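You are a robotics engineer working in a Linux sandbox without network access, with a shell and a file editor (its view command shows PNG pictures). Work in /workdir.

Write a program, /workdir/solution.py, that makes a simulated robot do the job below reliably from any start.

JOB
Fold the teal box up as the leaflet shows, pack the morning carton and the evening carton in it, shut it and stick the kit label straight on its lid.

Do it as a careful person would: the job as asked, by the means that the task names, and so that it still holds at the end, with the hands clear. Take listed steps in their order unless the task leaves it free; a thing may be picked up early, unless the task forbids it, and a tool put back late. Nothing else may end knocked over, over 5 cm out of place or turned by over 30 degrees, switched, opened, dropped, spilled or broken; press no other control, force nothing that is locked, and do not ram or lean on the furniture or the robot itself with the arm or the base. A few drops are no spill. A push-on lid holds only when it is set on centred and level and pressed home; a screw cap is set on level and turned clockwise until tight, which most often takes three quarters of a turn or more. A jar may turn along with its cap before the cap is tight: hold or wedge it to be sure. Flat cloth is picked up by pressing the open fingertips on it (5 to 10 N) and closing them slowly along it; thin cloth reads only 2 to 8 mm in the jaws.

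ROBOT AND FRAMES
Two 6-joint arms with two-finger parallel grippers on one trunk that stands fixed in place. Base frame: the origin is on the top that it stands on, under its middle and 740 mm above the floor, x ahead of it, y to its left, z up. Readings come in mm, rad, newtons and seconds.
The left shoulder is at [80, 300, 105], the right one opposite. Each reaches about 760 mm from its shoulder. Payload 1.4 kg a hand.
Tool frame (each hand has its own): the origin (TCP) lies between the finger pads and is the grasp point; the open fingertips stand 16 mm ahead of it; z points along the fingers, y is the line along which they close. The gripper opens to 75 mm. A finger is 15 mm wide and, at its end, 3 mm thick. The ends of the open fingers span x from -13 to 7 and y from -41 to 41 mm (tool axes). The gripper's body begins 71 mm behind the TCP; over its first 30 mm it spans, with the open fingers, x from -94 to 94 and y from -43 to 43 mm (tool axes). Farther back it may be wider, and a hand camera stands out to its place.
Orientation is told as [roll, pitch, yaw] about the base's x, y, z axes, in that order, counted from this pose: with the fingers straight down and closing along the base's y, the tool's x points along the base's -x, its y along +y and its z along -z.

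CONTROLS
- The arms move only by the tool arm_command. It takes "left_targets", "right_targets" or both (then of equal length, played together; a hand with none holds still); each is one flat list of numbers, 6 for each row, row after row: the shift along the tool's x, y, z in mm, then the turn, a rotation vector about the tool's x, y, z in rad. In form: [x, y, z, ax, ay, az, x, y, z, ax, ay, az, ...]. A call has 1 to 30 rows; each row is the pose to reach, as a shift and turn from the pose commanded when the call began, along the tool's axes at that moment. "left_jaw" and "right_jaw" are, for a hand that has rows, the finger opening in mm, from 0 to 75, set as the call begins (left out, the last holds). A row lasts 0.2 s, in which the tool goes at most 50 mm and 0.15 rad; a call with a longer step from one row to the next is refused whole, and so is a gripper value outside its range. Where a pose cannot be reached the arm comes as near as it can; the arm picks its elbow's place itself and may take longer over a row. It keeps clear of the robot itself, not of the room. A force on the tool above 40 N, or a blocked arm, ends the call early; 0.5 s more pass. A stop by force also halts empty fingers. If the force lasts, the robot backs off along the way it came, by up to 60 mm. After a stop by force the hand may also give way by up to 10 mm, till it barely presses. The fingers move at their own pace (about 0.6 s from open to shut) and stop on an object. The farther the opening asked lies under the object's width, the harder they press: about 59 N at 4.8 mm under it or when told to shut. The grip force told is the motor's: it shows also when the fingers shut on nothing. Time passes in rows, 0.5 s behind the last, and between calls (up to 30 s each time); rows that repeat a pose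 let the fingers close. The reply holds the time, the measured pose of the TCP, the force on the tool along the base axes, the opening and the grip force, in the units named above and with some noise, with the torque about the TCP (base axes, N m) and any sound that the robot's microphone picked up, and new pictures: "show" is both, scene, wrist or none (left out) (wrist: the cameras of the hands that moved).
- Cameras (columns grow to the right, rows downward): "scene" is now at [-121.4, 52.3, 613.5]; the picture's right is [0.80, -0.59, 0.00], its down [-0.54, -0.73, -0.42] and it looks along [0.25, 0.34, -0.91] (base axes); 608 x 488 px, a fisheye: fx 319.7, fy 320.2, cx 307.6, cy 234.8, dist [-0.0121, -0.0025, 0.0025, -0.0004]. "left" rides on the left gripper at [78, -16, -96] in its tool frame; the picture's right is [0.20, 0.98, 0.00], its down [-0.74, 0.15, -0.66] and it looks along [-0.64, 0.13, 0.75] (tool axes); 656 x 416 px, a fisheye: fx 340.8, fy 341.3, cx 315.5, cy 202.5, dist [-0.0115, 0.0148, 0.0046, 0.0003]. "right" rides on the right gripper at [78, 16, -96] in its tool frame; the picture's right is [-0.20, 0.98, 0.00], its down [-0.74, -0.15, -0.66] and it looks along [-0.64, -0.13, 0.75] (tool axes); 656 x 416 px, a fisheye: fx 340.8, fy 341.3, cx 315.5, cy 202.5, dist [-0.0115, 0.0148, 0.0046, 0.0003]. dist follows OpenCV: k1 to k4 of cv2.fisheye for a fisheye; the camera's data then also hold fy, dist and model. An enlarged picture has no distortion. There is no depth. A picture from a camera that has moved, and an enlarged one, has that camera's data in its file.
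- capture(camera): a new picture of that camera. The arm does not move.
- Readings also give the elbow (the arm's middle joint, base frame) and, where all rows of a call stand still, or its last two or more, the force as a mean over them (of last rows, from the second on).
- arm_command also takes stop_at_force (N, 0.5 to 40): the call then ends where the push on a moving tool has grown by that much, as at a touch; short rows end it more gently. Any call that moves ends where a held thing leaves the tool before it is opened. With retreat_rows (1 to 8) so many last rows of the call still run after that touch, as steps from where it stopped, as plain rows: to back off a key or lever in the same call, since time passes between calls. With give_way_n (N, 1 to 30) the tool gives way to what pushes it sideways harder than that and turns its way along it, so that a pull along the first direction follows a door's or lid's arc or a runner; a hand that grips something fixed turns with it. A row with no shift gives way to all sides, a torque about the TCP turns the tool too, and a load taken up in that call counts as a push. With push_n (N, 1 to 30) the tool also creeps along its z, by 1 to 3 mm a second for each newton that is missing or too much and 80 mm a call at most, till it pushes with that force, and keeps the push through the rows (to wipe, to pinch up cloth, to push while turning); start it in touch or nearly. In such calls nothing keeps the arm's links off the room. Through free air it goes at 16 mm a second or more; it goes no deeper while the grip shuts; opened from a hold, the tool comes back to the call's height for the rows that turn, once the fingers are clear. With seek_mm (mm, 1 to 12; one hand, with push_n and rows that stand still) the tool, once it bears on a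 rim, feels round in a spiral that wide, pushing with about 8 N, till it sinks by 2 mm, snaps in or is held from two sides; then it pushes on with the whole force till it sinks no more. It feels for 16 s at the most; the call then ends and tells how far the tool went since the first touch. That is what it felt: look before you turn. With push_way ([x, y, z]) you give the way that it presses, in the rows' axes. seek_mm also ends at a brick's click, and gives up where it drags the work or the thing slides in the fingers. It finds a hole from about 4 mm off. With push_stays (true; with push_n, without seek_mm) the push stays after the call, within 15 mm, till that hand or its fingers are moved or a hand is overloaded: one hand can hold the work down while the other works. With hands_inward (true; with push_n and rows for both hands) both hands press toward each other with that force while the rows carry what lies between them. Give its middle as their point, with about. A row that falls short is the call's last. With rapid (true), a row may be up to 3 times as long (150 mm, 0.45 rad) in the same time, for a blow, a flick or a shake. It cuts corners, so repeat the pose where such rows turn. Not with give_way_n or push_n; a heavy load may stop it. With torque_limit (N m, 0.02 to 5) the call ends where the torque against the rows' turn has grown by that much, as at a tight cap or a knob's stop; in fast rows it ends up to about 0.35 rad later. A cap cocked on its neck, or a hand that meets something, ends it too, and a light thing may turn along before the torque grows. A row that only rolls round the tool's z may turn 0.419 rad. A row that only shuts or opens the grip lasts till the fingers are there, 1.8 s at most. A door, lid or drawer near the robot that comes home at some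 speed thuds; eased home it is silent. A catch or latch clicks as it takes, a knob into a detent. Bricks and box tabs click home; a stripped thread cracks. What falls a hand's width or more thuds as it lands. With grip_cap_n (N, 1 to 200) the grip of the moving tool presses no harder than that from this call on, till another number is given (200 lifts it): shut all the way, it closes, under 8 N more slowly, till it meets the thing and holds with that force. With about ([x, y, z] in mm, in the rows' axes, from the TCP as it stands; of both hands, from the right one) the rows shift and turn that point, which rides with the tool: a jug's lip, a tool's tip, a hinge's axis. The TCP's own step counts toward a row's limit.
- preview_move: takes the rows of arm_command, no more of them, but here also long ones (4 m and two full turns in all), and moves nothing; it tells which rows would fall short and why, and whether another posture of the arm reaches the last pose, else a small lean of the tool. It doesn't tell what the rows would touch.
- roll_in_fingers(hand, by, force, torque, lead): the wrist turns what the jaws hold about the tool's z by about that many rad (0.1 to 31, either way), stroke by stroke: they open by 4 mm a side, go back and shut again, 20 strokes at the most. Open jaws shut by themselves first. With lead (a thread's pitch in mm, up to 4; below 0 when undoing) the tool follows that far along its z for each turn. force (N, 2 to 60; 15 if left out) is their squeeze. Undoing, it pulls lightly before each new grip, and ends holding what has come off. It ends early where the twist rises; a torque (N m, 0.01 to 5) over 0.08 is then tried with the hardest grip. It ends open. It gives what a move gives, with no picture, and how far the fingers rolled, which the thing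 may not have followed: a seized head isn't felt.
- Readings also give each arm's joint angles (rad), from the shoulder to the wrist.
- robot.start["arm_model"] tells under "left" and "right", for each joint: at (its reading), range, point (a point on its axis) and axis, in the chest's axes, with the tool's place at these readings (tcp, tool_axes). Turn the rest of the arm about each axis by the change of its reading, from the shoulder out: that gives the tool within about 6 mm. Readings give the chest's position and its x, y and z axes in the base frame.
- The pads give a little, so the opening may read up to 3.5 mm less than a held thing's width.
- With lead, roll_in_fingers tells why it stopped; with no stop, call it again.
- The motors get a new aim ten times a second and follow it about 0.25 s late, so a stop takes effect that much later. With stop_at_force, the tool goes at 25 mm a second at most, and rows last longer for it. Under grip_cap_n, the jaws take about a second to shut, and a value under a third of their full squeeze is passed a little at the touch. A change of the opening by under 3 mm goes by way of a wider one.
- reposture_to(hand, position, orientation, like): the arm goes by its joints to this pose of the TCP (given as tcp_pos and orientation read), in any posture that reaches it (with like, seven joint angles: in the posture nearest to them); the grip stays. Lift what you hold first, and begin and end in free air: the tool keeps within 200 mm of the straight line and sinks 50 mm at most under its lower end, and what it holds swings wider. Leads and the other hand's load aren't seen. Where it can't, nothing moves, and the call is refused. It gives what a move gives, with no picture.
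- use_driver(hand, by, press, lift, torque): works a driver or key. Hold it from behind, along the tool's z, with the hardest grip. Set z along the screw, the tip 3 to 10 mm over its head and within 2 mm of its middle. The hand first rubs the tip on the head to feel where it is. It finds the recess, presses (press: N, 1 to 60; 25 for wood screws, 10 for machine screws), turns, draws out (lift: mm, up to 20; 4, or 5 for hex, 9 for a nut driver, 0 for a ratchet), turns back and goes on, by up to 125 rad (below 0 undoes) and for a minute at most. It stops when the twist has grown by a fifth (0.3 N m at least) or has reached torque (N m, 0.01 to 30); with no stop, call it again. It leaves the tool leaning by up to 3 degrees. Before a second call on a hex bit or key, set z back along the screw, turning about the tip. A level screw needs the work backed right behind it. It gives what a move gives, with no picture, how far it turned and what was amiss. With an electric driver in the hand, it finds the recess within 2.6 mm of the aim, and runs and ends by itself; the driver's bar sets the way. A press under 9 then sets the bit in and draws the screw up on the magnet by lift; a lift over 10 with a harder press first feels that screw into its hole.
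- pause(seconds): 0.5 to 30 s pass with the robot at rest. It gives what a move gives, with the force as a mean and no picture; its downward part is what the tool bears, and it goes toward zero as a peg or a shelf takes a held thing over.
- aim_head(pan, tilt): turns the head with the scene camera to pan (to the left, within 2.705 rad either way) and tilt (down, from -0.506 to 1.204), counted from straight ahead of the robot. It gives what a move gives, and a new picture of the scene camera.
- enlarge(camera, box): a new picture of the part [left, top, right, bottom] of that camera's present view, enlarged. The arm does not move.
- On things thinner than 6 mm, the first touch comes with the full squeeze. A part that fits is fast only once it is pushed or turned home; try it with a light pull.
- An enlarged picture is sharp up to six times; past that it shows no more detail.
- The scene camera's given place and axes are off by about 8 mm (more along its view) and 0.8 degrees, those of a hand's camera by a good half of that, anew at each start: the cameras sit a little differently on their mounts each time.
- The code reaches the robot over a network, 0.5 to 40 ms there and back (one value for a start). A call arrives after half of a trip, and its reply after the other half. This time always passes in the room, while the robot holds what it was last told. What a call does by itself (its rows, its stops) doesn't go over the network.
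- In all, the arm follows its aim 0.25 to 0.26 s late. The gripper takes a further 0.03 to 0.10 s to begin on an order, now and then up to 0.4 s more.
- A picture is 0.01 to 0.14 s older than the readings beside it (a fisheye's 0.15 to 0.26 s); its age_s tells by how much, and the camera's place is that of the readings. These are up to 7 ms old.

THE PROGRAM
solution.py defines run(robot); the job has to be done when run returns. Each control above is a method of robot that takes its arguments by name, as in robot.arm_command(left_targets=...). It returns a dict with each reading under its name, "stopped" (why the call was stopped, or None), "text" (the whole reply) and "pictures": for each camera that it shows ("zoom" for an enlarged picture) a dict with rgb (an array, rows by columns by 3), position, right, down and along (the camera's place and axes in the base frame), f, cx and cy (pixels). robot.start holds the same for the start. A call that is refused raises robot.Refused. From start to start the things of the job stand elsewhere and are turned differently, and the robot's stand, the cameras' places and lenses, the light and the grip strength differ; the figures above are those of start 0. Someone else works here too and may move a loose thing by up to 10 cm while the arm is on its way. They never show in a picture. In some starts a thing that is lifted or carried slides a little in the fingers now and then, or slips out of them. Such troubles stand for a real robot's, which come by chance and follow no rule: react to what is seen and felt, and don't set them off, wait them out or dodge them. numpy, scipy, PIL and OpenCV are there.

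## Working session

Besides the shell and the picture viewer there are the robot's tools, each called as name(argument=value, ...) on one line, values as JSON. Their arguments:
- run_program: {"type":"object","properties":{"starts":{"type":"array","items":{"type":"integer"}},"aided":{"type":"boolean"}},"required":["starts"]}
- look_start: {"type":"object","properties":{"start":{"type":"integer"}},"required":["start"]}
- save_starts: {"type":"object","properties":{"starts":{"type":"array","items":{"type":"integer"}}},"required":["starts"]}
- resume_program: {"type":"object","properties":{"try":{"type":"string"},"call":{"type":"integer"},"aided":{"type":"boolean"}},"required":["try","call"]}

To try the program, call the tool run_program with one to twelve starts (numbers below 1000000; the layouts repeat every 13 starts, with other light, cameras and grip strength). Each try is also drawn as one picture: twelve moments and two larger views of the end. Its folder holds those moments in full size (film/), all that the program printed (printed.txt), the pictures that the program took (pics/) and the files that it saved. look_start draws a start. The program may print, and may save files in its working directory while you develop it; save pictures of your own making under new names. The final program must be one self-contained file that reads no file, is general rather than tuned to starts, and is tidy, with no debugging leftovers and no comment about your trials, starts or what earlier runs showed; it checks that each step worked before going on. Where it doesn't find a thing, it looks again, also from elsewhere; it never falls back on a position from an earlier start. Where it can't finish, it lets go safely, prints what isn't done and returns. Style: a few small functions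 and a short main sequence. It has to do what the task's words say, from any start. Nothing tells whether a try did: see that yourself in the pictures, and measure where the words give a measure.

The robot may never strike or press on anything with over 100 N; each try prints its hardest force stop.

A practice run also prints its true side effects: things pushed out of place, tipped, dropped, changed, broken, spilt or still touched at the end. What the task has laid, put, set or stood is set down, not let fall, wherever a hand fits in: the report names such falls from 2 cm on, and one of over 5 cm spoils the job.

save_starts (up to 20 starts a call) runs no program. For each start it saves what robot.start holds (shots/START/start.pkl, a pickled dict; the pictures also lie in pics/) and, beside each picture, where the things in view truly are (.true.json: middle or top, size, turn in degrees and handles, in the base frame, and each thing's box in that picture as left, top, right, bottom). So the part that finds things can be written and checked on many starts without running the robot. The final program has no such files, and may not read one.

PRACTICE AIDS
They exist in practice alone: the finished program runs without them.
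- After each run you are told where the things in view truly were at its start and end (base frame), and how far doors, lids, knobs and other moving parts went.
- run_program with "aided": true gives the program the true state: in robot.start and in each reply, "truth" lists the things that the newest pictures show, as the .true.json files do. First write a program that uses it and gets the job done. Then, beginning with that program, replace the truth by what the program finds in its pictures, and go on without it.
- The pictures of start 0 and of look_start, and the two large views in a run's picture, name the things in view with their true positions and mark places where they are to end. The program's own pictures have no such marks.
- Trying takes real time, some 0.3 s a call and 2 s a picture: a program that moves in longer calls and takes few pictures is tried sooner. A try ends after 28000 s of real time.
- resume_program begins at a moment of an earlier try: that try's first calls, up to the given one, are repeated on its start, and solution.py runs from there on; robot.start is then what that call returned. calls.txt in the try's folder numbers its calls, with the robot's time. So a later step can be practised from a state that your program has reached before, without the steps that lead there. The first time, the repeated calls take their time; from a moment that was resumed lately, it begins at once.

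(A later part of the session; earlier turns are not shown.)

```bash
cd /workdir/dev && cat fold.py main.py lab.py fake.py use.sh ana.py mont.py geo.py rig0.py
```

```text
from lay import *
from lab import zoom, head, thing, tplace, angles  # dev

X, Y, Z = np.eye(3)
OPEN = 75.0


def locate(rig):
    if not rig.fake:
        head(rig)
        rig.box = rig.gauge @ tplace(thing(rig.state))
        rig.folds.update({k: v for k, v in angles(rig.state).items() if abs(v) > 3})
    note(rig, "located", box=True)


def ray(flat, up, angle):
    """The direction of a panel that has turned by so many degrees from flat toward up."""
    return np.cos(np.radians(angle)) * flat + np.sin(np.radians(angle)) * up


def hold(arm, spot, force, stance=(35, 0, 90), height=70):
    """Presses the card onto the table with the shut fingers."""
    def at(z, force=0):
        return arm.at((*spot, z), stance, CORNER, -force * Z)

    arm.travel(at(height), jaw=1)
    arm.move(at(14), step=20)
    arm.move(at(CARD), at(CARD, force), step=5)
    note(arm.rig, "hold", arm, point=CORNER)  # dev


def let_go(arm, height=70):
    arm.rise(height)


def poke(arm, hinge, flat, length, stance, finger, push, lift, top, sunk=0):
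    """Raises a panel from the table: one open finger presses against its cut edge and takes it along by friction."""
    point = (CORNER[0], finger * OPEN / 2, CORNER[2] - sunk)

    def at(angle, out=0, up=0, force=(0, 0, 0)):
        where = hinge + (length + out) * ray(flat, Z, angle) + CARD / 2 * (Z - ray(flat, Z, angle + 90)) + up * Z
        return arm.at(where, stance(angle), point, force)

    def pressing(angle, share=1):
        along = push * np.interp(angle, [30, 90], [1, 0.3])
        return at(angle, force=share * (lift * min(1, angle / 10) * ray(flat, Z, angle + 90) - along * ray(flat, Z, angle)))

    arm.travel(at(0, 8, 45), jaw=OPEN)
    arm.move(at(0, 8, 10), step=15)
    arm.move(at(0, 8), at(0, 7, force=-Z), at(0, force=-Z - flat), at(0, force=-Z - push * flat), step=3, rest=1)
    note(arm.rig, "bite", arm, arm.other, point=point)  # dev
    arm.move(*[pressing(angle) for angle in (0, 3, 6, 10, 15)], step=4)
    note(arm.rig, "lift 15", arm, point=point)  # dev
    arm.move(*[pressing(angle) for angle in np.arange(20, top + 1, 5)], step=8)
    note(arm.rig, "lifted", arm, point=point)  # dev
    rest = 0.6 * (top - 10)
    arm.move(*[pressing(rest + share * (top - rest), share) for share in np.linspace(1, 0, 8)], at(rest - 4, 12), at(rest, 15, 35), step=12)
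    note(arm.rig, "released", arm, point=point)  # dev
    return rest


def sweep(arm, hinge, flat, length, stance, force, start, top):
    """Folds a half raised panel over: the shut fingers reach behind its edge and follow its arc."""
    def at(angle, force=0, shifted=(0, 0, 0)):
        upright = max(angle, 90)
        where = hinge + length * ray(flat, Z, angle) - 13 * ray(flat, Z, upright) - 4 * ray(flat, Z, upright + 90) + CARD / 2 * Z
        return arm.at(where + shifted, stance(angle), CORNER, force * ray(flat, Z, upright + 90))

    rest = 0.6 * (top - 10)
    arm.travel(at(start, shifted=12 * flat + 45 * Z), jaw=1)
    arm.move(at(start, shifted=12 * flat), at(start), *[at(angle, force) for angle in np.linspace(start + 8, top, 16)], step=10, rest=2)
    note(arm.rig, "swept", arm, arm.other, point=CORNER)  # dev
    zoom(arm.rig)  # dev
    arm.move(*[at(rest - 8 + share * (top - rest + 8), share * force) for share in np.linspace(1, 0, 9)], step=12)
    arm.rise(40)
    note(arm.rig, "released", arm)  # dev
    return rest


def raise_back(rig):
    worker, holder = rig.arms["right"], rig.arms["left"]
    hold(holder, (20, -10), 10)
    sunk = 10 * (carry(rig.box, [0, 194, 0])[0] > rig.edge + 25)
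    rig.folds["back"] = poke(worker, np.array([105, 51.5, 0]), Y, 142, lambda a: (35, -6 + 0.3 * a, 90), -1, 3.5, 1.2, 85, sunk)
    let_go(holder, 30)
    locate(rig)
    hold(holder, (138, 0), 12, (35, 0, 90), 30)
    rig.folds["back"] = sweep(worker, np.array([105, 51.5, 0]), Y, 142, lambda a: (35, 10, 90), 1.1, rig.folds["back"], 152)
    let_go(holder, 40)
    locate(rig)


def raise_front(rig):
    worker, holder = rig.arms["right"], rig.arms["left"]
    hold(holder, (35, 12), 14)
    hinge = np.array([45, -51.5, 0])
    rig.folds["front"] = poke(worker, hinge, -Y, 58.8, lambda a: (35, 6, 90), 1, 6, 2.4, 60)
    rig.folds["front"] = sweep(worker, hinge, -Y, 58.8, lambda a: (35, 5, 90), 3, rig.folds["front"] - 4, 155)
    let_go(holder)
    locate(rig)
from fold import *
from lab import *
import lay
def cal(rig):
    survey(rig);B=rig.box
    if rig.fake:
        if not os.environ.get('LAY'): rig.box=working_place(rig);return
        Arm.look=lambda a:None;lay.sight_blank=lay.sight_fingertips=lambda *a:None;lay.fit_errors=lambda s,t,B:({h:ERROR_MEAN for h in SIDE},B,0)
    calibrate(rig);rig.gauge=rig.box@inverse(B)
def run(robot,upto=None):
    staged(robot,[('cal',cal),('lay',lay_out),('back',raise_back),('front',raise_front),('ears',lambda r:0)],upto)
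"""development helpers"""
import pickle, os, re, numpy as np
from rig import *
from rig0 import Rec
np.set_printoptions(precision=1,suppress=True,linewidth=200)
LONG={'front wall':'front','back wall':'back','tuck flap':'tuck','outer wall':'outer','wall top':'top','inner wall':'inner','lid wing':'wing'}
def pname(n):
    n=n.replace('teal box ','')
    for a,b in LONG.items(): n=n.replace(a,b)
    return n
def short(n): return n if n in ('lid','tuck') else n[0].upper() if ' ' not in n else n[0]+''.join(w[0] for w in n.split()[1:]).upper()
def angles(r): return {pname(t['name']):t['now'] for t in r.get('truth',[]) if 'now' in t and t['name'].startswith('teal')}
def thing(r,name='teal box'): return ([t for t in r.get('truth',[]) if t['name']==name]+[None])[0]
def tplace(t): return place(*t['centre'][:2],np.radians(t['yaw']))
def tline(r):
    b=thing(r)
    return (f"box{[int(v) for v in b['centre']]}{b['yaw']:.0f}/{b['tilt']} ".replace(', ',',') if b else '')+' '.join(f'{short(k)}{v:.0f}' for k,v in sorted(angles(r).items()) if abs(v)>1.5)
def fmt(v): return '('+' '.join(f'{x:.1f}' for x in v)+')'
NO=lambda:int(re.search(r'start(\d+)',os.getcwd()).group(1))
def note(rig,tag,*arms,point=TIP,box=False):
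    o=''
    for a in arms:
        m=np.array([a.side,1,1]);I=inverse(rig.box);w=a.where(point)
        o+=f'{a.hand[0]}:{fmt(w)} e{fmt(w-m*carry(I@a.goal,m[[1,0,2]]*point))} F{fmt(m*(I[:3,:3]@a.felt))} w{a.width:.1f} '
    if box: o+=f'B{fmt(place_of(rig.box)*[1,1,57.3])} '+' '.join(f'{short(k)}{v:.0f}' for k,v in sorted(rig.folds.items()))+' |'
    print(f'[{rig.robot.n}]',tag,o,tline(rig.state),file=rig.out,flush=True)
    if hasattr(rig.robot,'report'): rig.robot.report(tag)
EDGE=[350,305,320,320,0,315,0,300,315,322,367,0,320]
def survey(rig):
    import json
    no=NO()%13;T={t['name']:t for t in json.load(open(f'/workdir/shots/{no}/pics/000_scene.true.json'))['things']}
    LAB={4:(243,-424,-94),11:(185,-477,-90)};MORE={6:{},9:{}}
    lab=tplace(T['kit label']) if 'kit label' in T else place(*LAB[no][:2],np.radians(LAB[no][2]))
    rig.things={'feeder':lab@shift(y=40),**{n:tplace(T[n+' carton']) for n in ('morning','evening') if n+' carton' in T}}
    rig.edge,rig.wall_ahead,rig.wall_behind=(EDGE[no],2000,-135) if EDGE[no] else (600,405,-2000)
    if rig.box is None:
        rig.box=tplace(T['teal box'])
        for a in rig.arms.values(): a.park()
    if not rig.fake:
        head(rig);rig.box=getattr(rig,'gauge',np.eye(4))@tplace(thing(rig.state))
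    note(rig,'survey',box=True)
def head(rig): rig.scene=View(rig.call('aim_head',pan=float(np.arctan2(rig.box[1,3],400)),tilt=1.05)['pictures']['scene'])
def zoom(rig,p=(0,0,30),half=90):
    if rig.fake: return
    u,v=rig.scene.pixels(carry(rig.box,p));u=np.clip(u,half,608-half);v=np.clip(v,half,488-half)
    return View(rig.robot.enlarge(camera='scene',box=[int(u-half),int(v-half),int(u+half),int(v+half)])['pictures']['zoom'])
class Lab(Rig):
    def __init__(s,robot):
        s.fake=hasattr(type(robot),'report')
        super().__init__(robot if s.fake else Rec(robot)); s.out=open('out.txt','w');s.stage=0
        if s.fake: robot.rig=s
        if robot.start['clock']>0.5:
            d=pickle.load(open(f'/workdir/dev/saves/{NO()}_{robot.start["clock"]:.1f}.pkl','rb'));s.robot.n=d.pop('n')
            for h,a in d.pop('arms').items(): s.arms[h].__dict__.update(a);s.arms[h].hear(robot.start)
            s.__dict__.update(d)
    def save(s,name):
        if s.fake: return
        d={k:v for k,v in s.__dict__.items() if k not in ('robot','state','arms','out')};d['n']=s.robot.n
        d['arms']={h:{k:v for k,v in a.__dict__.items() if k!='rig'} for h,a in s.arms.items()}
        pickle.dump(d,open(f'{s.state["clock"]:.1f}.save','wb'));print(f'=== call {s.robot.n} t={s.state["clock"]} next: {name}',file=s.out,flush=True)
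def staged(robot,stages,upto=None):
    rig=Lab(robot);names=[n for n,_ in stages];first=names.index(rig.stage) if rig.stage else 0
    for name,f in stages[first:]:
        rig.stage=name;rig.save(name)
        if name==upto: break
        try: f(rig)
        except Exception as e:
            if rig.fake: raise
            import traceback;print('FAILED',repr(e)[:200],[f'{t.name}:{t.lineno}' for t in traceback.extract_tb(e.__traceback__)[1:]],file=rig.out,flush=True);note(rig,'then',*rig.arms.values());break
    return rig
"""kinematic stand-in for the robot: python3 fake.py MOD STARTS [FROM] ; reports limits, steps and near misses per note()"""
import sys,os,pickle,importlib,numpy as np
from geo import *
FIX=[('table',np.eye(4),blk((-300,900),(-900,900),(-50,0))),('pole',np.eye(4),cyl((0,0,0),(0,0,600),22)),('polefoot',np.eye(4),cyl((0,0,0),(0,0,40),50))]+[(n,shift(60,y),cyl((0,0,0),(0,0,100),42)) for n,y in (('footL',300),('footR',-300))]
SHAPE={'feeder':blk((-60,60),(-59,59),(0,75)),'morning':blk((-46,46),(-22,22),(0,17)),'evening':blk((-46,46),(-22,22),(0,17))}
D=Dist(FIX+[(n,np.eye(4),v) for n,v in SHAPE.items()])
BOX=int(os.environ.get('BOX',0));DRAW=os.environ.get('DRAW','').split(',');IMS=[]
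class Refused(Exception): pass
class Fake:
    Refused=Refused
    def __init__(s,no):
        s.start=pickle.load(open(f'/workdir/shots/{no%13}/start.pkl','rb'));s.st=dict(s.start);s.T={h:rpy_pose(s.st[h+'_tcp_pos'],s.st[h+'_orientation']) for h in SIDE};s.n=0;s.t=0;s.bad={};s.no=no
    def flag(s,k,v): s.bad[k]=min(v,s.bad.get(k,99))
    def pieces(s): return [arm_pieces(h,joints(h,s.T[h]),s.st[h+'_gripper_width']) for h in SIDE]
    def report(s,tag):
        if s.bad: print(f'{s.no} [{s.n}] {tag}:',', '.join(f'{k} {v:.2g}' for k,v in sorted(s.bad.items(),key=lambda x:x[1])[:7]))
        s.bad={}
        if any(d and tag.startswith(d) for d in DRAW):
            B=s.rig.box;ps=s.true()[0]+s.true()[1]+box_pieces(B,s.rig.folds)+s.things()+FIX[1:]
            for e in ((60,-330,420),(0,420,330)):
                im=draw(ps,eye(carry(B,e),carry(B,[0,0,60])),f=520)[0];cv2.putText(im,tag,(4,14),0,.5,(200,0,0));IMS.append(im)
    def things(s): return [(n,T,SHAPE[n]) for n,T in s.rig.things.items() if n in SHAPE]
    def true(s,i=-1):
        return [arm_pieces(h,joints(h,a.log[i][0]) if getattr(a,'log',0) else joints(h,a.goal),s.st[h+'_gripper_width']) for h,a in s.rig.arms.items()]
    def set(s,h,T):
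        s.T[h]=T;s.st=dict(s.st);T=forward(h,s.rig.arms[h].wanted);s.st[h+'_tcp_pos']=T[:3,3];s.st[h+'_orientation']=pose_rpy(T)
    def reposture_to(s,hand,position,orientation):
        s.n+=1;s.t+=1.3;s.set(hand,rpy_pose(position,orientation));return s.st
    def arm_command(s,**k):
        s.n+=1;n=max(len(k.get(h+'_targets',[])) for h in SIDE)//6
        for h in SIDE:
            if h+'_jaw' in k: s.st[h+'_gripper_width']=k[h+'_jaw']
        for i in range(n):
            P=s.true(i)
            for d,a,b in D.near(*P,5)[:1]: s.flag('ARMS '+a[:3]+'/'+b[:3],d)
            for h,p in zip(SIDE,P):
                if h+'_targets' not in k: continue
                T=s.rig.arms[h].log[i][0];m=margin(h,T)
                if m<.06: q=joints(h,T);s.flag(f'LIMIT {h} J{1+np.minimum(q-LOW,HIGH-q).argmin()}',m)
                for d,a,b in D.near(p[3:],FIX+s.things()+p[:1],8):
                    if not (b=='table' and a[1]=='f' and a[3] in '01'): s.flag(a[:4]+'/'+b,d)
                if BOX:
                    for d,a,b in D.near(p[3:],box_pieces(s.rig.box,s.rig.folds),2):
                        if not (a[1]=='f' and a[3]=='0' and BOX==1): s.flag(a[:3]+'/'+b,d)
        for h in SIDE:
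            if h+'_targets' in k:
                P=[s.T[h]@from_row(r) for r in np.reshape(k[h+'_targets'],(-1,6))]
                for a,b in zip([s.T[h]]+P,P):
                    r=to_row(inverse(a)@b)
                    if np.linalg.norm(r[:3])>50 or np.linalg.norm(r[3:])>.15: s.flag('STEP '+h,-np.linalg.norm(r[3:]))
                s.set(h,P[-1]);s.rig.arms[h].log=None
        s.t+=.2*n+.5;return s.st
    def pause(s,seconds): s.n+=1;s.t+=seconds;return s.st
    def aim_head(s,**k): s.n+=1;return s.st
    def capture(s,**k): s.n+=1;return s.st
    def enlarge(s,**k): s.n+=1;return dict(s.st,pictures={'zoom':s.start['pictures']['scene']})
if __name__=='__main__':
    import rig
    rows=rig.Arm.rows
    def logged(a,path): a.log=path;return rows(a,path)
    rig.Arm.rows=logged
    m=importlib.import_module(sys.argv[1])
    for no in (range(13) if sys.argv[2]=='all' else map(int,sys.argv[2].split(','))):
        os.makedirs(f'/tmp/fake_start{no}',exist_ok=True);os.chdir(f'/tmp/fake_start{no}')
        f=Fake(no)
        try: m.run(f,*sys.argv[3:4])
        except rig.Trouble as e: print('TROUBLE',e)
        f.report('end');print(no,'calls',f.n,'time',round(f.t),'box',place_of(f.rig.box))
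    if IMS:
        from mont import mont;mont(IMS,4,400)
#!/bin/sh
# use.sh MOD [UPTO]: points solution.py at dev/MOD.py and gathers the saved stages
printf 'import sys; sys.path.insert(0,"/workdir/dev")\nimport %s\ndef run(robot): %s.run(robot,"%s")\n' $1 $1 $2 > /workdir/solution.py
for f in /workdir/runs/*/*.save; do [ -f $f ] && cp -u $f /workdir/dev/saves/$(echo $f | sed 's/.*start\([0-9]*\)[^/]*\/\(.*\).save/\1_\2.pkl/'); done; true
import sys,glob,pickle,json,numpy as np,cv2
sys.path.insert(0,'/workdir/dev')
from PIL import Image
from kin import *
from rig0 import project
from mont import mont
def rundir(run):
    a=str(run).split("_"); return sorted(glob.glob(f"/workdir/runs/{int(a[0]):03d}_"+(f"start{a[1]}" if len(a)>1 else "*")))[0]
def load(run):
    out={}
    with open(rundir(run)+'/log.pkl','rb') as f:
        while True:
            try: n,name,kw,r,t=pickle.load(f)
            except EOFError: break
            r['name']=name;r['kw']=kw;r['t']=t;out[n]=r
    return out
def pic(run,n,cam=None):
    f=sorted(glob.glob(f'{rundir(run)}/pics/{n:03d}_{cam or "*"}.png'))[0]
    p=json.load(open(f[:-3]+'json'));p={k:(np.array(v) if isinstance(v,list) else v) for k,v in p.items()};p['rgb']=np.array(Image.open(f).convert('RGB'));return p
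def tool(r,h): return rpy_pose(r[h+'_tcp_pos'],r[h+'_orientation'])
def ortho(p,T,xr,yr,s=3,grid=10):
    xs=np.arange(xr[0],xr[1],1/s);ys=np.arange(yr[1],yr[0],-1/s)
    X,Y=np.meshgrid(xs,ys);uv=project(p,carry(T,np.stack([X,Y,0*X],-1))).astype(np.float32)
    im=cv2.remap(p['rgb'],uv[...,0],uv[...,1],cv2.INTER_CUBIC)
    if grid:
        o=im.copy()
        for x in range(int(np.ceil(xr[0]/grid))*grid,xr[1],grid):
            u=int((x-xr[0])*s);cv2.line(o,(u,0),(u,len(ys)),(255,0,0) if x%(5*grid)==0 else (255,255,0),1)
        for y in range(int(np.ceil(yr[0]/grid))*grid,yr[1],grid):
            v=int((yr[1]-y)*s);cv2.line(o,(0,v),(len(xs),v),(255,0,0) if y%(5*grid)==0 else (255,255,0),1)
        im=cv2.addWeighted(im,.75,o,.25,0)
        for x in range(int(np.ceil(xr[0]/grid/5))*grid*5,xr[1],grid*5): cv2.putText(im,str(x),(int((x-xr[0])*s)+2,12),0,.4,(255,0,255))
        for y in range(int(np.ceil(yr[0]/grid/5))*grid*5,yr[1],grid*5): cv2.putText(im,str(y),(2,int((yr[1]-y)*s)-2),0,.4,(255,0,255))
    return im

def lp(r,cam=None):
    c=cam or list(r['pictures'])[0]; p=dict(r['pictures'][c]); p['rgb']=cv2.imdecode(p['png'],1); return p
def truebox(r):
    t=[x for x in r['truth'] if x['name']=='teal box'][0]
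    return shift(*t['centre'][:2],0)@turn('z',np.radians(t['yaw']))
import sys,glob,os
from PIL import Image,ImageDraw
def mont(files,cols=3,w=608,out='/workdir/pics/m.png'):
    ims=[Image.open(f).convert('RGB') if isinstance(f,str) else Image.fromarray(f) for f in files]
    ims=[i.resize((w,int(i.height*w/i.width)),Image.LANCZOS) for i in ims]
    rows=[ims[i:i+cols] for i in range(0,len(ims),cols)]
    W=Image.new('RGB',(w*min(cols,len(ims)),sum(max(i.height for i in r) for r in rows)));y=0;k=0
    for r in rows:
        for j,i in enumerate(r):
            if isinstance(files[k],str): ImageDraw.Draw(i).text((3,3),os.path.basename(files[k]),fill=(255,255,0))
            W.paste(i,(j*w,y));k+=1
        y+=max(i.height for i in r)
    g=float(os.environ.get('G',1))
    if g!=1: W=W.point(lambda v:255*(v/255)**g)
    W.save(out)
if __name__=='__main__':
    run,cols,w=sys.argv[1:4]
    from ana import rundir; d=rundir(run)
    fs=[]
    for a in sys.argv[4:]:
        if '-' in a:
            lo,hi=a.split('-')
            for i in range(int(lo),int(hi)+1): fs+=sorted(glob.glob(f'{d}/pics/{i:03d}_*.png'))
        elif a.isdigit(): fs+=sorted(glob.glob(f'{d}/pics/{int(a):03d}_*.png'))
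        else: fs+=sorted(glob.glob(f'{d}/{a}'))
    mont(fs,int(cols),int(w))
"""convex-piece model of the arms and the box, a z-buffer renderer and distances"""
import numpy as np, cv2, mujoco
from scipy.spatial import ConvexHull
from box import *
def blk(x,y,z): return np.array([(a,b,c) for a in x for b in y for c in z],float)
def cyl(a,b,r,n=14):
    a,b=np.array(a,float),np.array(b,float);d=unit(b-a);u=unit(np.cross(d,[.3,.5,.8]));v=np.cross(d,u)
    return np.array([e+r*(np.cos(t)*u+np.sin(t)*v) for e in (a,b) for t in np.arange(n)*2*np.pi/n])
SEC=[(16,-5,5.8,0,1.8),(-11,-30,6,0.6,6.6),(-32,-50,6.3,2,15),(-48,-72,6.5,3,21.5),(-58,-94,6.6,3.5,25),(-66,-95,6.6,3.5,25)]
FINGER=[np.array([(x,y,z) for z,x0,x1,y0,y1 in SEC[i:i+2] for x in (x0,x1) for y in (y0,y1)],float) for i in range(5)]
def parts(h):
    s=SIDE[h];c=np.array([78.3,-16.3*s,-96.8]);C=aim(c,[-.642,.134*s,.755],[.204*s,.979,0])
    return {0:[('upper',np.r_[cyl((0,-32,0),(0,32,0),33),cyl((0,-32,264),(0,32,264),33)])],
     1:[('elbow',np.r_[cyl((0,-46,0),(0,46,0),34),blk((40,70),(-42,42),(35,85))]),('fore',np.r_[blk((70,),(-27,27),(35,85)),cyl((245,-34,60),(245,34,60),31)])],
     2:[('w4',blk((-10,45),(-36,36),(-10,60))),('m5',cyl((74,0,33),(74,0,92),31))],
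     3:[('m6',cyl((-32,0,0),(34,0,0),31))],
     4:[('motor',cyl((-44,0,-150),(-44,0,-88),29)),('plate',blk((-95,6.5),(-43,43),(-90,-66))),('lump',blk((-93,-73),(-15,15),(-112,-90))),('stalk',cyl((-18,-4*s,-126),(80,-17*s,-114),6,6)),('cam',carry(C,blk((-12,12),(-12,12),(-26,-2))))]}
def arm_pieces(h,q,w):
    F=links(h,q);o=[(h[0].upper()+n,F[i],v) for i,ps in PARTS[h].items() for n,v in ps]
    for s in (1,-1): o+=[(f"{h[0].upper()}f{'+-'[s<0]}{i}",F[4]@shift(y=s*w/2),v*[1,s,1]) for i,v in enumerate(FINGER)]
    return o
PARTS={h:parts(h) for h in SIDE}
PV={n:np.array([(x,y,z) for x,y in P[3] for z in (0,3)],float) for n,P in PANELS.items()}
def box_pieces(B,A): return [(n,B@F,PV[n]) for n,F in panel_frames(A).items()]
class Dist:
    def __init__(s,extra=()):
        ps=arm_pieces('left',np.ones(6),0)+arm_pieces('right',np.ones(6),0)+box_pieces(np.eye(4),{})+list(extra);s.id={p[0]:i for i,p in enumerate(ps)}
        x='<mujoco><asset>'+''.join(f'<mesh name="m{i}" vertex="{" ".join(map(str,p[2].ravel()/100))}"/>' for i,p in enumerate(ps))+'</asset><worldbody>'+''.join(f'<body mocap="true"><geom type="mesh" mesh="m{i}"/></body>' for i in range(len(ps)))+'</worldbody></mujoco>'
        s.m=mujoco.MjModel.from_xml_string(x);s.d=mujoco.MjData(s.m)
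    def put(s,ps):
        I=[s.id[p[0]] for p in ps];T=np.array([p[1] for p in ps]);s.d.mocap_pos[I]=T[:,:3,3]/100;s.d.mocap_quat[I]=Rotation.from_matrix(T[:,:3,:3]).as_quat()[:,[3,0,1,2]];return np.array(I)
    def near(s,a,b,far=30):
        I,J=s.put(a),s.put(b);mujoco.mj_kinematics(s.m,s.d);P,r=s.d.geom_xpos,s.m.geom_rbound;o=[]
        for i,j in zip(*np.nonzero(np.linalg.norm(P[I,None]-P[J],axis=2)-r[I,None]-r[J]<far/100)):
            d=mujoco.mj_geomDistance(s.m,s.d,I[i],J[j],far/100,None)*100
            if d<far-1e-6: o.append((round(d,1),a[i][0],b[j][0]))
        return sorted(o)
HULL={}
def draw(ps,C,size=(500,400),f=900,proj=None,bg=None):
    W,H=size;Z=np.zeros((H,W),np.float32);im=np.full((H,W,3),225,np.uint8) if bg is None else bg.copy();ID=np.zeros((H,W),np.int32);I=inverse(C)
    for k,(n,T,v) in enumerate(ps):
        if n not in HULL: hl=ConvexHull(v);HULL[n]=(hl.simplices,hl.equations[:,:3])
        M=I@T;p=carry(M,v)
        if p[:,2].min()<15: continue
        uv=p[:,:2]/p[:,2:]*f+[W/2,H/2] if proj is None else proj(carry(T,v))
        col=np.array((60,190,180) if n in PANELS else (230,140,110) if n[0]=='L' else (130,140,240) if n[0]=='R' else (220,220,120))
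        for t,N in zip(HULL[n][0],HULL[n][1]@M[:3,:3].T):
            if N@p[t[0]]>=0: continue
            q=uv[t];x0,y0=np.maximum(np.floor(q.min(0)).astype(int),0);x1,y1=np.minimum(np.ceil(q.max(0)).astype(int)+1,[W,H]);A=np.c_[q,np.ones(3)]
            if x1<=x0 or y1<=y0 or abs(np.linalg.det(A))<.5: continue
            m=np.zeros((y1-y0,x1-x0),np.uint8);cv2.fillConvexPoly(m,((q-[x0,y0])*16).astype(np.int32),1,8,4)
            c=np.linalg.solve(A,1/p[t,2]);z=np.minimum(c[0]*np.arange(x0,x1)+c[1]*np.arange(y0,y1)[:,None]+c[2],(1/p[t,2]).max());m=(m>0)&(z>Z[y0:y1,x0:x1])
            Z[y0:y1,x0:x1][m]=z[m];im[y0:y1,x0:x1][m]=col*(.45+.55*abs(N@unit([-.35,-.6,-.7])));ID[y0:y1,x0:x1][m]=k+1
    e=(ID!=np.roll(ID,1,0))|(ID!=np.roll(ID,1,1));im[e]=im[e]*.5
    return im,ID
def eye(p,at): z=unit(np.array(at,float)-p);return aim(p,z,np.cross(z,[0,0,1]) if abs(z[2])<.999 else [0,-1,0])
import cv2, pickle, time, numpy as np
from kin import *
np.set_printoptions(precision=2,suppress=True,linewidth=170)
class Rec:
    """wraps the robot and records every call"""
    def __init__(s,robot):
        s.r=robot; s.start=robot.start; s.Refused=robot.Refused; s.f=open('log.pkl','wb'); s.n=0; s.last=robot.start
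        s.dump('start',{},robot.start)
    def dump(s,name,kw,r):
        r2=dict(r); r2['pictures']={c:{k:v for k,v in p.items() if k!='rgb'} for c,p in r.get('pictures',{}).items()}
        for c,p in r.get('pictures',{}).items(): r2['pictures'][c]['png']=cv2.imencode('.png',p['rgb'])[1]
        pickle.dump((s.n,name,kw,r2,time.time()),s.f); s.f.flush()
    def __getattr__(s,name):
        if name=='report': raise AttributeError
        def call(**kw):
            s.n+=1
            r=getattr(s.r,name)(**kw); s.dump(name,kw,r); s.last=r; return r
        return call
def project(p,P):
    d=(np.asarray(P,float)-p['position'])@np.array([p['right'],p['down'],p['along']]).T
    if p.get('model')=='fisheye':
        r=np.hypot(d[...,0],d[...,1]); th=np.arctan2(r,d[...,2]); k=p['dist']
        g=th*(1+k[0]*th**2+k[1]*th**4+k[2]*th**6+k[3]*th**8)/np.maximum(r,1e-9)
    else: g=1/d[...,2]
    return np.stack([p['cx']+p['f']*g*d[...,0],p['cy']+p.get('fy',p['f'])*g*d[...,1]],-1)
```

```bash
cd /workdir/dev && sed -i 's/hold(holder, (138, 0), 12, (35, 0, 90), 30)/hold(holder, (138, 0), 12, (20, 0, 90), 30)/; s/hold(holder, (35, 12), 14)/hold(holder, (35, 8), 14, (35, 12, 90), 45)/' fold.py && time BOX=1 DRAW=bite,swept python3 fake.py main 10; ls ../pics ../runs/017_start10 ../runs/017_start10/film
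```

```text
10 [17] hold: Lcam/feeder 6.8
10 [23] located: Lcam/feeder 0
10 calls 37 time 92 box [240.    0.   -1.6]
../pics:
m.png
m1.png
m2.png

../runs/017_start10:
0.0.save
193.1.save
88.9.save
calls.txt
film
film.png
log.pkl
out.txt
pics
printed.txt
solution.py

../runs/017_start10/film:
00_0s.png
01_13s.png
02_29s.png
03_47s.png
04_65s.png
05_83s.png
06_90s.png
07_111s.png
08_130s.png
09_157s.png
10_182s.png
11_193s.png
real	0m3.029s
user	0m2.875s
sys	0m0.147s
```

View /workdir/pics/m.png

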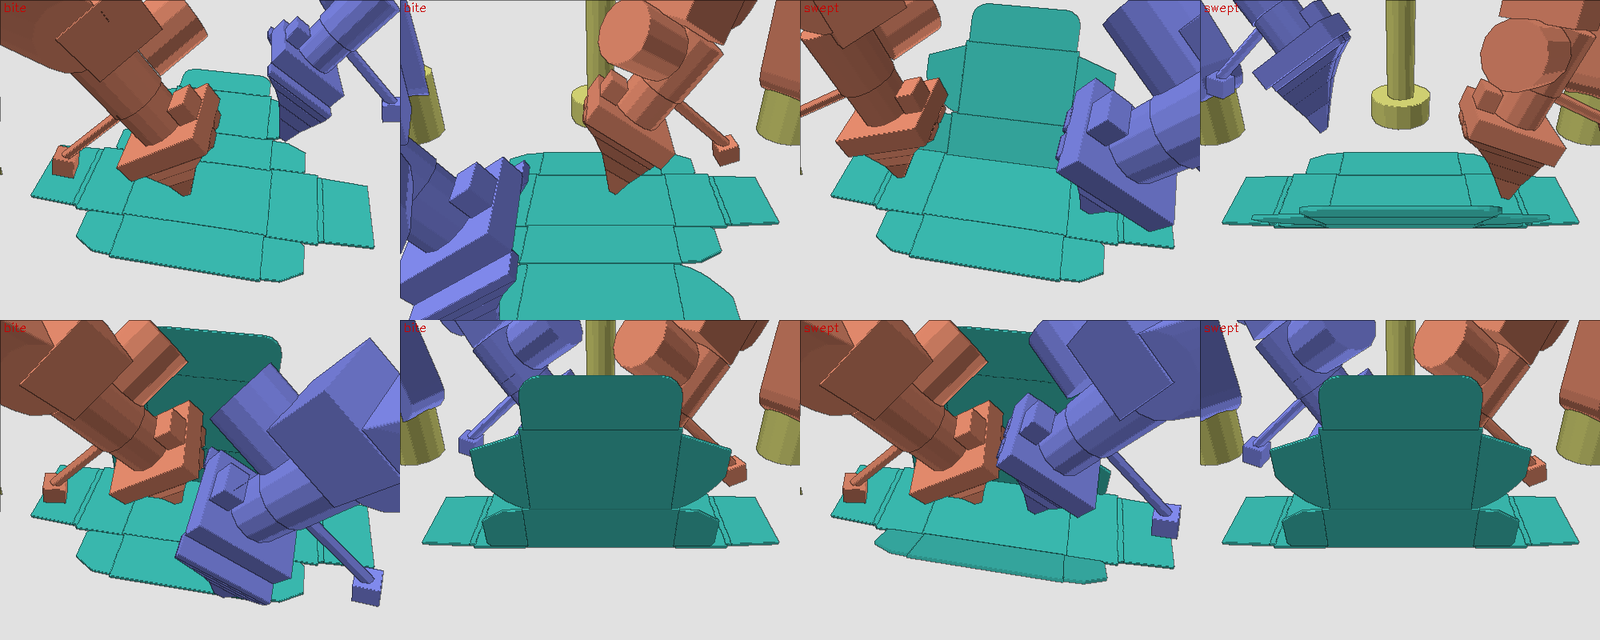

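```bash
cd /workdir/dev && sed -i 's/hold(holder, (138, 0), 12, (20, 0, 90), 30)/hold(holder, (138, 0), 12, (25, 0, 45), 30)/' fold.py && BOX=1 python3 fake.py main 10; sh use.sh main ears; cat ../solution.py
```

```text
10 [23] located: Lpl/left wing -22, Lf+/left wing -11, Llu/left wing -9.6, Lf-/left wing -9.4
10 [26] hold: Lf+/left wing -9.8
10 calls 37 time 92 box [240.    0.   -1.6]
import sys; sys.path.insert(0,"/workdir/dev")
import main
def run(robot): main.run(robot,"ears")
```

```bash
cd /workdir/dev && for st in "12, 0, 90" "15, 8, 90" "20, 10, 75" "20, 10, 100" "25, 10, 110"; do sed -i "s/hold(holder, (138, 0), 12, ([^)]*), 30)/hold(holder, (138, 0), 12, ($st), 30)/" fold.py; echo $st; BOX=1 python3 fake.py main 10; done
```

```text
12, 0, 90
10 [23] located: Lm5/tuck -11
10 calls 37 time 91 box [240.    0.   -1.6]
15, 8, 90
10 calls 37 time 92 box [240.    0.   -1.6]
20, 10, 75
10 calls 37 time 92 box [240.    0.   -1.6]
20, 10, 100
10 [17] hold: Lcam/feeder 4.8
10 [23] located: Lcam/feeder 4.8
10 calls 37 time 92 box [240.    0.   -1.6]
25, 10, 110
10 [17] hold: Lcam/feeder -8.1
10 [23] located: Lcam/feeder -8.1
10 calls 37 time 93 box [240.    0.   -1.6]
```

```bash
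cd /workdir/dev && sed -i "s/hold(holder, (138, 0), 12, ([^)]*), 30)/hold(holder, (138, 0), 12, (18, 10, 80), 30)/" fold.py; BOX=1 python3 fake.py main 10
```

```text
10 calls 37 time 92 box [240.    0.   -1.6]
```

resume_program(try="017_start10", call=111, aided=true)

```text
start 10: the program ran to its end; ended at 284 s after 38 calls; force stops 0; side effects: none; picture: runs/018_start10/film.png
truly, at the start (base frame, mm): teal box middle [262.0, -20.0, 2.0], turned 93.0 degrees; morning carton middle [205.0, -449.0, 9.0], turned 78.0 degrees; teal box inside top [258.0, -20.0, 3.0], turned 93.0 degrees; evening carton middle [261.0, -321.0, 9.0], turned 141.0 degrees; kit label middle [266.0, 375.0, 75.0], turned 127.0 degrees; label feeder middle [234.0, 351.0, 38.0], turned 127.0 degrees; teal box left inner wall middle [273.0, -202.0, 2.0], turned to -0.0 degrees (shut 90.0, open 0.0); teal box left wall top middle [271.0, -170.0, 2.0], turned to -0.0 degrees (shut 90.0, open 0.0); teal box left front ear middle [348.0, -122.0, 2.0], turned to -0.0 degrees (shut 90.0, open 0.0); teal box right inner wall middle [251.0, 163.0, 2.0], turned to -0.0 degrees (shut 90.0, open 0.0); teal box left outer wall middle [269.0, -138.0, 2.0], turned to -0.0 degrees (shut 90.0, open 0.0); teal box right front ear middle [335.0, 92.0, 2.0], turned to -0.0 degrees (shut 90.0, open 0.0); teal box right wall top middle [253.0, 131.0, 2.0], turned to -0.0 degrees (shut 90.0, open 0.0); teal box right outer wall middle [255.0, 98.0, 2.0], turned to -0.0 degrees (shut 90.0, open 0.0); teal box left back ear middle [189.0, -132.0, 2.0], turned to 0.0 degrees (shut 90.0, open 0.0); teal box front wall middle [342.0, -15.0, 2.0], turned to 0.0 degrees (shut 90.0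, open 0.0)
truly, at the end (base frame, mm): teal box middle [241.0, 0.0, 2.0], turned -89.0 degrees; morning carton middle [205.0, -449.0, 9.0], turned 78.0 degrees; teal box inside top [245.0, 0.0, 3.0], turned -89.0 degrees; evening carton middle [261.0, -321.0, 9.0], turned 141.0 degrees; kit label middle [266.0, 375.0, 75.0], turned 127.0 degrees; teal box front wall middle [161.0, -1.0, 2.0], turned to 0.1 degrees (shut 90.0, open 0.0); teal box left outer wall middle [240.0, 118.0, 2.0], turned to 0.1 degrees (shut 90.0, open 0.0); teal box right front ear middle [163.0, -109.0, 2.0], turned to 0.1 degrees (shut 90.0, open 0.0); teal box back wall middle [323.0, 1.0, 2.0], turned to 0.4 degrees (shut 90.0, open 0.0); teal box left back ear middle [320.0, 108.0, 2.0], turned to 0.0 degrees (shut 90.0, open 0.0); teal box left front ear middle [161.0, 106.0, 2.0], turned to 0.0 degrees (shut 90.0, open 0.0); teal box right outer wall middle [243.0, -118.0, 2.0], turned to 0.0 degrees (shut 90.0, open 0.0); teal box left wall top middle [240.0, 151.0, 2.0], turned to 0.7 degrees (shut 90.0, open 0.0); teal box right wall top middle [243.0, -151.0, 2.0], turned to 0.0 degrees (shut 90.0, open 0.0); teal box left inner wall middle [239.0, 183.0, 2.0], turned to 0.1 degrees (shut 90.0, open 0.0); teal box right inner wall middle [244.0, -183.0, 2.0], turned to -0.0 degrees (shut 90.0, open 0.0)
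truly, parts that move: teal box left inner wall turns from 90 (shut) to 0 (open) degrees: -0 at the start, -1.4 to 0.1 on the way, 0.1 at the end; teal box left wall top turns from 90 (shut) to 0 (open) degrees: -0 at the start, -1.3 to 0.7 on the way, 0.7 at the end; teal box left front ear turns from 90 (shut) to 0 (open) degrees: -0 at the start, -0 to -0 on the way, 0 at the end; teal box right inner wall turns from 90 (shut) to 0 (open) degrees: -0 at the start, -0 to -0 on the way, -0 at the end; teal box left outer wall turns from 90 (shut) to 0 (open) degrees: -0 at the start, -0.5 to 0.2 on the way, 0.1 at the end; teal box right front ear turns from 90 (shut) to 0 (open) degrees: -0 at the start, -0 to 0.1 on the way, 0.1 at the end; teal box right wall top turns from 90 (shut) to 0 (open) degrees: -0 at the start, -0 to -0 on the way, 0 at the end; teal box right outer wall turns from 90 (shut) to 0 (open) degrees: -0 at the start, -0 to -0 on the way, 0 at the end
```

```bash
cd /workdir; cat runs/018*/out.txt
```

```text
=== call 111 t=193.1 next: back
[114] hold l:(18.8 -9.7 5.0) e(-1.2 0.3 2.0) F(0.2 -0.2 -8.6) w0.0  box[240,0,2]-90/0 
[117] bite r:(106.7 195.5 2.0) e(1.7 2.0 2.0) F(-0.8 -3.3 -2.3) w74.9 l:(24.4 27.6 13.5) e(-1.3 0.1 2.3) F(0.4 -0.2 -8.3) w0.0  box[240,0,2]-90/0 lid-6
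[118] lift 15 r:(106.4 163.1 24.6) e(1.4 -26.0 -12.2) F(-0.2 -0.1 -0.2) w74.9  box[240,0,2]-90/0 lid-2
[119] lifted r:(109.5 55.7 132.8) e(4.5 -9.7 -10.1) F(-0.3 0.1 -0.4) w74.9  box[240,0,2]-90/0 
[120] released r:(105.7 163.7 145.6) e(0.7 0.1 -0.9) F(-0.4 0.1 -0.7) w74.9  box[240,0,2]-90/0 
[122] located B(242.0 -2.9 -90.6) B45 | box[240,0,2]-90/0 
[125] hold l:(137.8 2.2 4.5) e(-0.2 2.2 1.5) F(-0.3 0.2 -12.8) w0.0  box[240,0,2]-90/0 lid-2
[128] swept r:(110.8 -65.9 61.2) e(5.8 -5.4 -4.3) F(-1.0 0.4 -1.4) w0.0 l:(137.8 2.3 4.5) e(-0.2 2.3 1.5) F(-0.2 0.0 -12.5) w0.0  box[240,0,2]-90/0 
[131] released r:(100.0 88.2 167.8) e(-0.7 1.3 -2.2) F(0.4 -0.3 0.7) w0.0  box[240,0,2]-90/0 
[133] located B(242.0 -2.9 -90.6) B85 | box[240,0,2]-90/0 
=== call 133 t=249.7 next: front
[136] hold l:(32.8 9.4 6.0) e(-2.2 1.4 3.0) F(-0.0 -0.1 -13.1) w0.0  box[240,0,2]-90/0 lid-2
[139] bite r:(48.3 -115.3 0.5) e(3.3 -5.0 0.5) F(-2.3 6.4 -4.1) w75.2 l:(28.2 -27.2 -0.9) e(-2.3 1.5 2.5) F(0.1 -0.1 -13.0) w0.0  box[240,0,2]-90/0 
[140] lift 15 r:(37.6 -82.2 25.4) e(-7.4 26.5 10.2) F(-1.8 2.1 -2.6) w75.2  box[241,0,2]-89/0 
[141] lifted r:(47.1 -64.9 47.2) e(2.1 17.3 -4.5) F(1.0 -0.3 1.4) w75.2  box[241,0,2]-89/0 
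[142] released r:(46.2 -114.8 72.9) e(1.2 1.3 0.8) F(-1.0 -0.0 -1.4) w75.2  box[241,0,2]-89/0 
[144] swept r:(54.0 -11.3 16.4) e(9.0 0.4 -8.1) F(0.9 -0.2 1.9) w0.2 l:(33.5 10.0 5.2) e(-1.5 2.0 2.2) F(0.2 -0.3 -12.6) w0.0  box[241,0,2]-89/0 
[147] released r:(42.2 -66.2 90.9) e(1.5 0.5 1.7) F(-1.3 0.1 -2.1) w0.2  box[241,0,2]-89/0 
[149] located B(243.0 -2.9 -89.6) B85 F87 | box[241,0,2]-89/0 
=== call 149 t=283.9 next: ears
```

View /workdir/runs/018_start10/film.png

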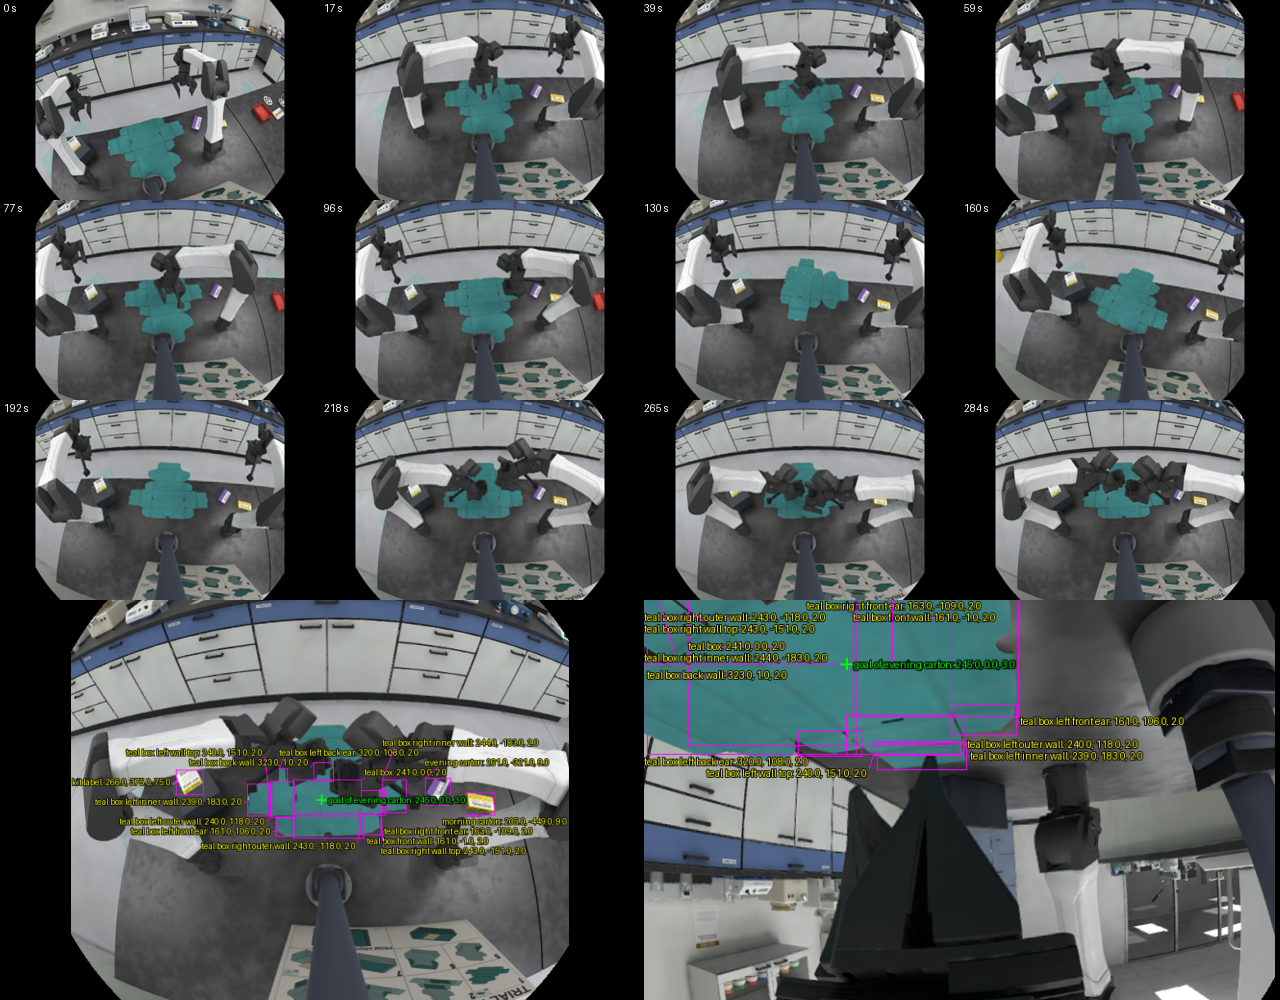

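```bash
cd /workdir; cat dev/e4.py; ls dev/old runs; cat runs/011*/out.txt | cut -c1-220 | head -50
```

```text
from lay import *
from lab import *
import re
def exp(rig):
    a=rig.arms['right'];a.errors[9]*=-1
    def sync():
        if not rig.fake: rig.box=rig.gauge@tplace(thing(rig.state))
    if not rig.fake:
        head(rig);ch=np.random.default_rng(0);o=[]
        while len(o)<150:
            p=ch.uniform([-30,-220,30],[110,300,160]);aw=unit((p-[60,-300,0])*[1,1,0]);T=aim(p,ch.uniform(0,1.2)*aw+ch.uniform(-.5,.5)*np.cross(aw,[0,0,1])-[0,0,1],-aw)@turn('z',ch.uniform(-1.8,1.8))
            if margin('right',T)<.1: continue
            P=[forward('right',q) for q in np.linspace(a.wanted,joints('right',T),13)[1:]]
            try: r=rig.robot.preview_move(right_targets=np.concatenate([to_row(inverse(a.sent)@X) for X in P]).tolist());o.append((P,r['text']))
            except rig.robot.Refused as e: o.append((P,'refused '+str(e)))
        pickle.dump(o,open('prev.pkl','wb'))
    else: survey(rig)
    def drag(tag,p,d,stance,N,step,point=TIP):
        sync();p=np.array([*p,3.]);d=np.array([*d,0.]);u=unit(d)
        a.travel(a.at(p+[0,0,40],stance,point),jaw=1)
        a.move(a.at(p,stance,point),a.at(p,stance,point,(0,0,-N)),step=10);note(rig,f'{tag} step {step} down',a,point=point)
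        for s,e,w in ((p,p+d,1),(p+d,p,-1)):
            f=w*u*.5*N+[0,0,-N]
            a.move(a.at(s,stance,point,f),a.at(e,stance,point,f),step=step,rest=1);note(rig,'   ',a,point=point)
        a.move(a.pose,shift(z=40)@a.pose,step=12)
    for st in (1,3,25): drag('face',(0,60),(-50,0),(15,0,0),5,st)
    for st in (1,4):
      sync();B=rig.box;sp={'left':(-50,160,3),'right':(55,30,3)}
      P=lambda arm,t:dragging_pose(arm,carry(B@shift(y=90)@turn('z',t)@shift(y=-90),sp[arm.hand]),.75 if arm.hand=='left' else .25,-1 if arm.hand=='left' else 1)
      for arm in rig.arms.values(): arm.travel(shift(z=40)@P(arm,0),jaw=1)
      D=np.array([0,0,-5.]);rig.together(lambda arm:[P(arm,0),(P(arm,0),D)],step=10);note(rig,f'two {st}',*rig.arms.values())
      for t0,t1 in ((0,.35),(.35,0)):
        rig.together(lambda arm:[(P(arm,t),D+2.5*unit((P(arm,t+.01*(t1-t0))-P(arm,t))[:3,3])) for t in np.linspace(t0,t1,5)],step=st);note(rig,'  ',*rig.arms.values())
      rig.together(lambda arm:[arm.pose,shift(z=40)@arm.pose])
def run(robot,upto=None):
    staged(robot,[('back',exp)],upto)
dev/old:
cal.py
e1.py
e2.py
e3.py
fake.py
fits5.pkl
g1.py
g2.py
g3.py
g4.py
g5.py
g6.py
g7.py
g8.py
geo.py
kin0.py
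lab.py
lay_drag.py
rig.py
see.py

runs:
002_start4
003_start10
004_start10
005_start10
005_start23
006_start10
007_start10
008_start10
009_start10
009_start23
010_start10
010_start23
011_start10
011_start23
012_start0
012_start10
013_start0
013_start10
013_start4
013_start8
014_start10
015_start0
015_start10
015_start4
015_start8
016_start4
017_start0
017_start10
017_start4
017_start8
018_start10
[4] hold tip [67.7 53.3  6. ] err [ 1.5 -1.7 -0.8] F [ -0.2   0.5 -10.5] w75 box [262, -20, 2] 93/0 
[7] push tip [ -40.9 -107.5   -5.2] err [-0.9  1.  -3.3] F [0.2 3.4 0.5] w75 box [262, -20, 2] 93/0 F1
[8] lifted tip [ -44.2 -103.8   11.8] err [ -4.2  -2.9 -14.8] F [0.3 3.5 0.9] w75 box [260, -22, 5] 92/2 F12 rO2 rbe2 rw2
[4] hold tip [66.2 -2.2  9.2] err [-0.  -2.2  2.4] F [ -0.5   0.3 -11.1] w75 box [262, -20, 2] 93/0 
[7] push tip [-212.5  -23.2    3.4] err [-1.5  1.8  3.4] F [ 5.5 -0.2 -3.3] w75 box [262, -20, 2] 93/0 
[8] lifted 20 tip [-168.7  -27.5   75.7] err [ 5.  -2.5 -2.5] F [ 0.6  0.4 -1.3] w75 box [262, -20, 2] 93/0 
[9] released  box [262, -20, 2] 93/0 
[11] push tip [-208.2  -24.4    3. ] err [2.8 0.6 3. ] F [ 4.3  0.2 -3.5] w75 box [262, -20, 2] 93/0 
[12] lifted 20 tip [-168.8  -27.2   77. ] err [ 4.9 -2.2 -1.2] F [ 0.8  0.3 -1.7] w75 box [262, -20, 2] 93/0 
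[13] released  box [262, -20, 2] 93/0 
[15] push tip [-214.4  -22.7    3.4] err [-3.4  2.3  3.4] F [ 7.4  0.4 -7.2] w75 box [262, -20, 2] 93/0 
[16] lifted 20 tip [-168.7  -27.2   75.6] err [ 5.1 -2.2 -2.6] F [ 0.4  0.4 -0.6] w75 box [262, -20, 2] 93/0 lI1 lT1
[17] released  box [262, -20, 2] 93/0 lI1 lT1
[20] (-152, 80, 10) tip [-152.5  -26.    80.3] err [-0.5 -1.   0.3] F [ 0.2  0.  -0. ] w0 box [262, -20, 2] 94/0 lI22
[21] released  box [262, -20, 2] 94/0 lI22
[22] 4s  box [262, -20, 2] 94/0 lI22
[24] (-105, 100, 0) tip [-109.8  -24.6   99. ] err [-4.8  0.4 -1. ] F [ 1.3  0.1 -0.5] w0 box [262, -21, 2] 94/0 lI41 lO58 lT10
[25] released  box [263, -21, 2] 94/0 lI23 lO24 lT2
[26] 4s  box [263, -21, 2] 94/0 lI23 lO24 lT2
[28] (-55, 97, 0) tip [-59.  -25.   96.5] err [-4.   0.  -0.5] F [0.8 0.2 0.3] w0 box [263, -21, 2] 94/0 lI35 lO92 lT8
[29] released  box [263, -21, 2] 94/0 lI24 lO44 lT3
[30] 4s  box [263, -21, 2] 94/0 lI24 lO44 lT3
[32] (-15, 60, 0) tip [-15.9 -24.7  62.9] err [-0.9  0.3  2.9] F [ 0.5  0.1 -1.5] w0 box [263, -21, 2] 94/0 lI37 lO125 lT8
[33] released  box [263, -21, 2] 94/0 lI24 lO62 lT3
[34] 4s  box [263, -21, 2] 94/0 lI24 lO62 lT3
[36] (-20, 20, 0) tip [-11.9 -28.9  27. ] err [ 8.1 -3.9  7. ] F [-0.9  0.1 -1.5] w0 box [263, -21, 2] 94/0 lI54 lO141 lT19
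[38] released  box [263, -21, 2] 94/0 lI26 lO75 lT6
[39] 4s  box [263, -21, 2] 94/0 lI26 lO75 lT6
[40] 34s  box [263, -21, 2] 94/0 lI26 lO75 lT6
```

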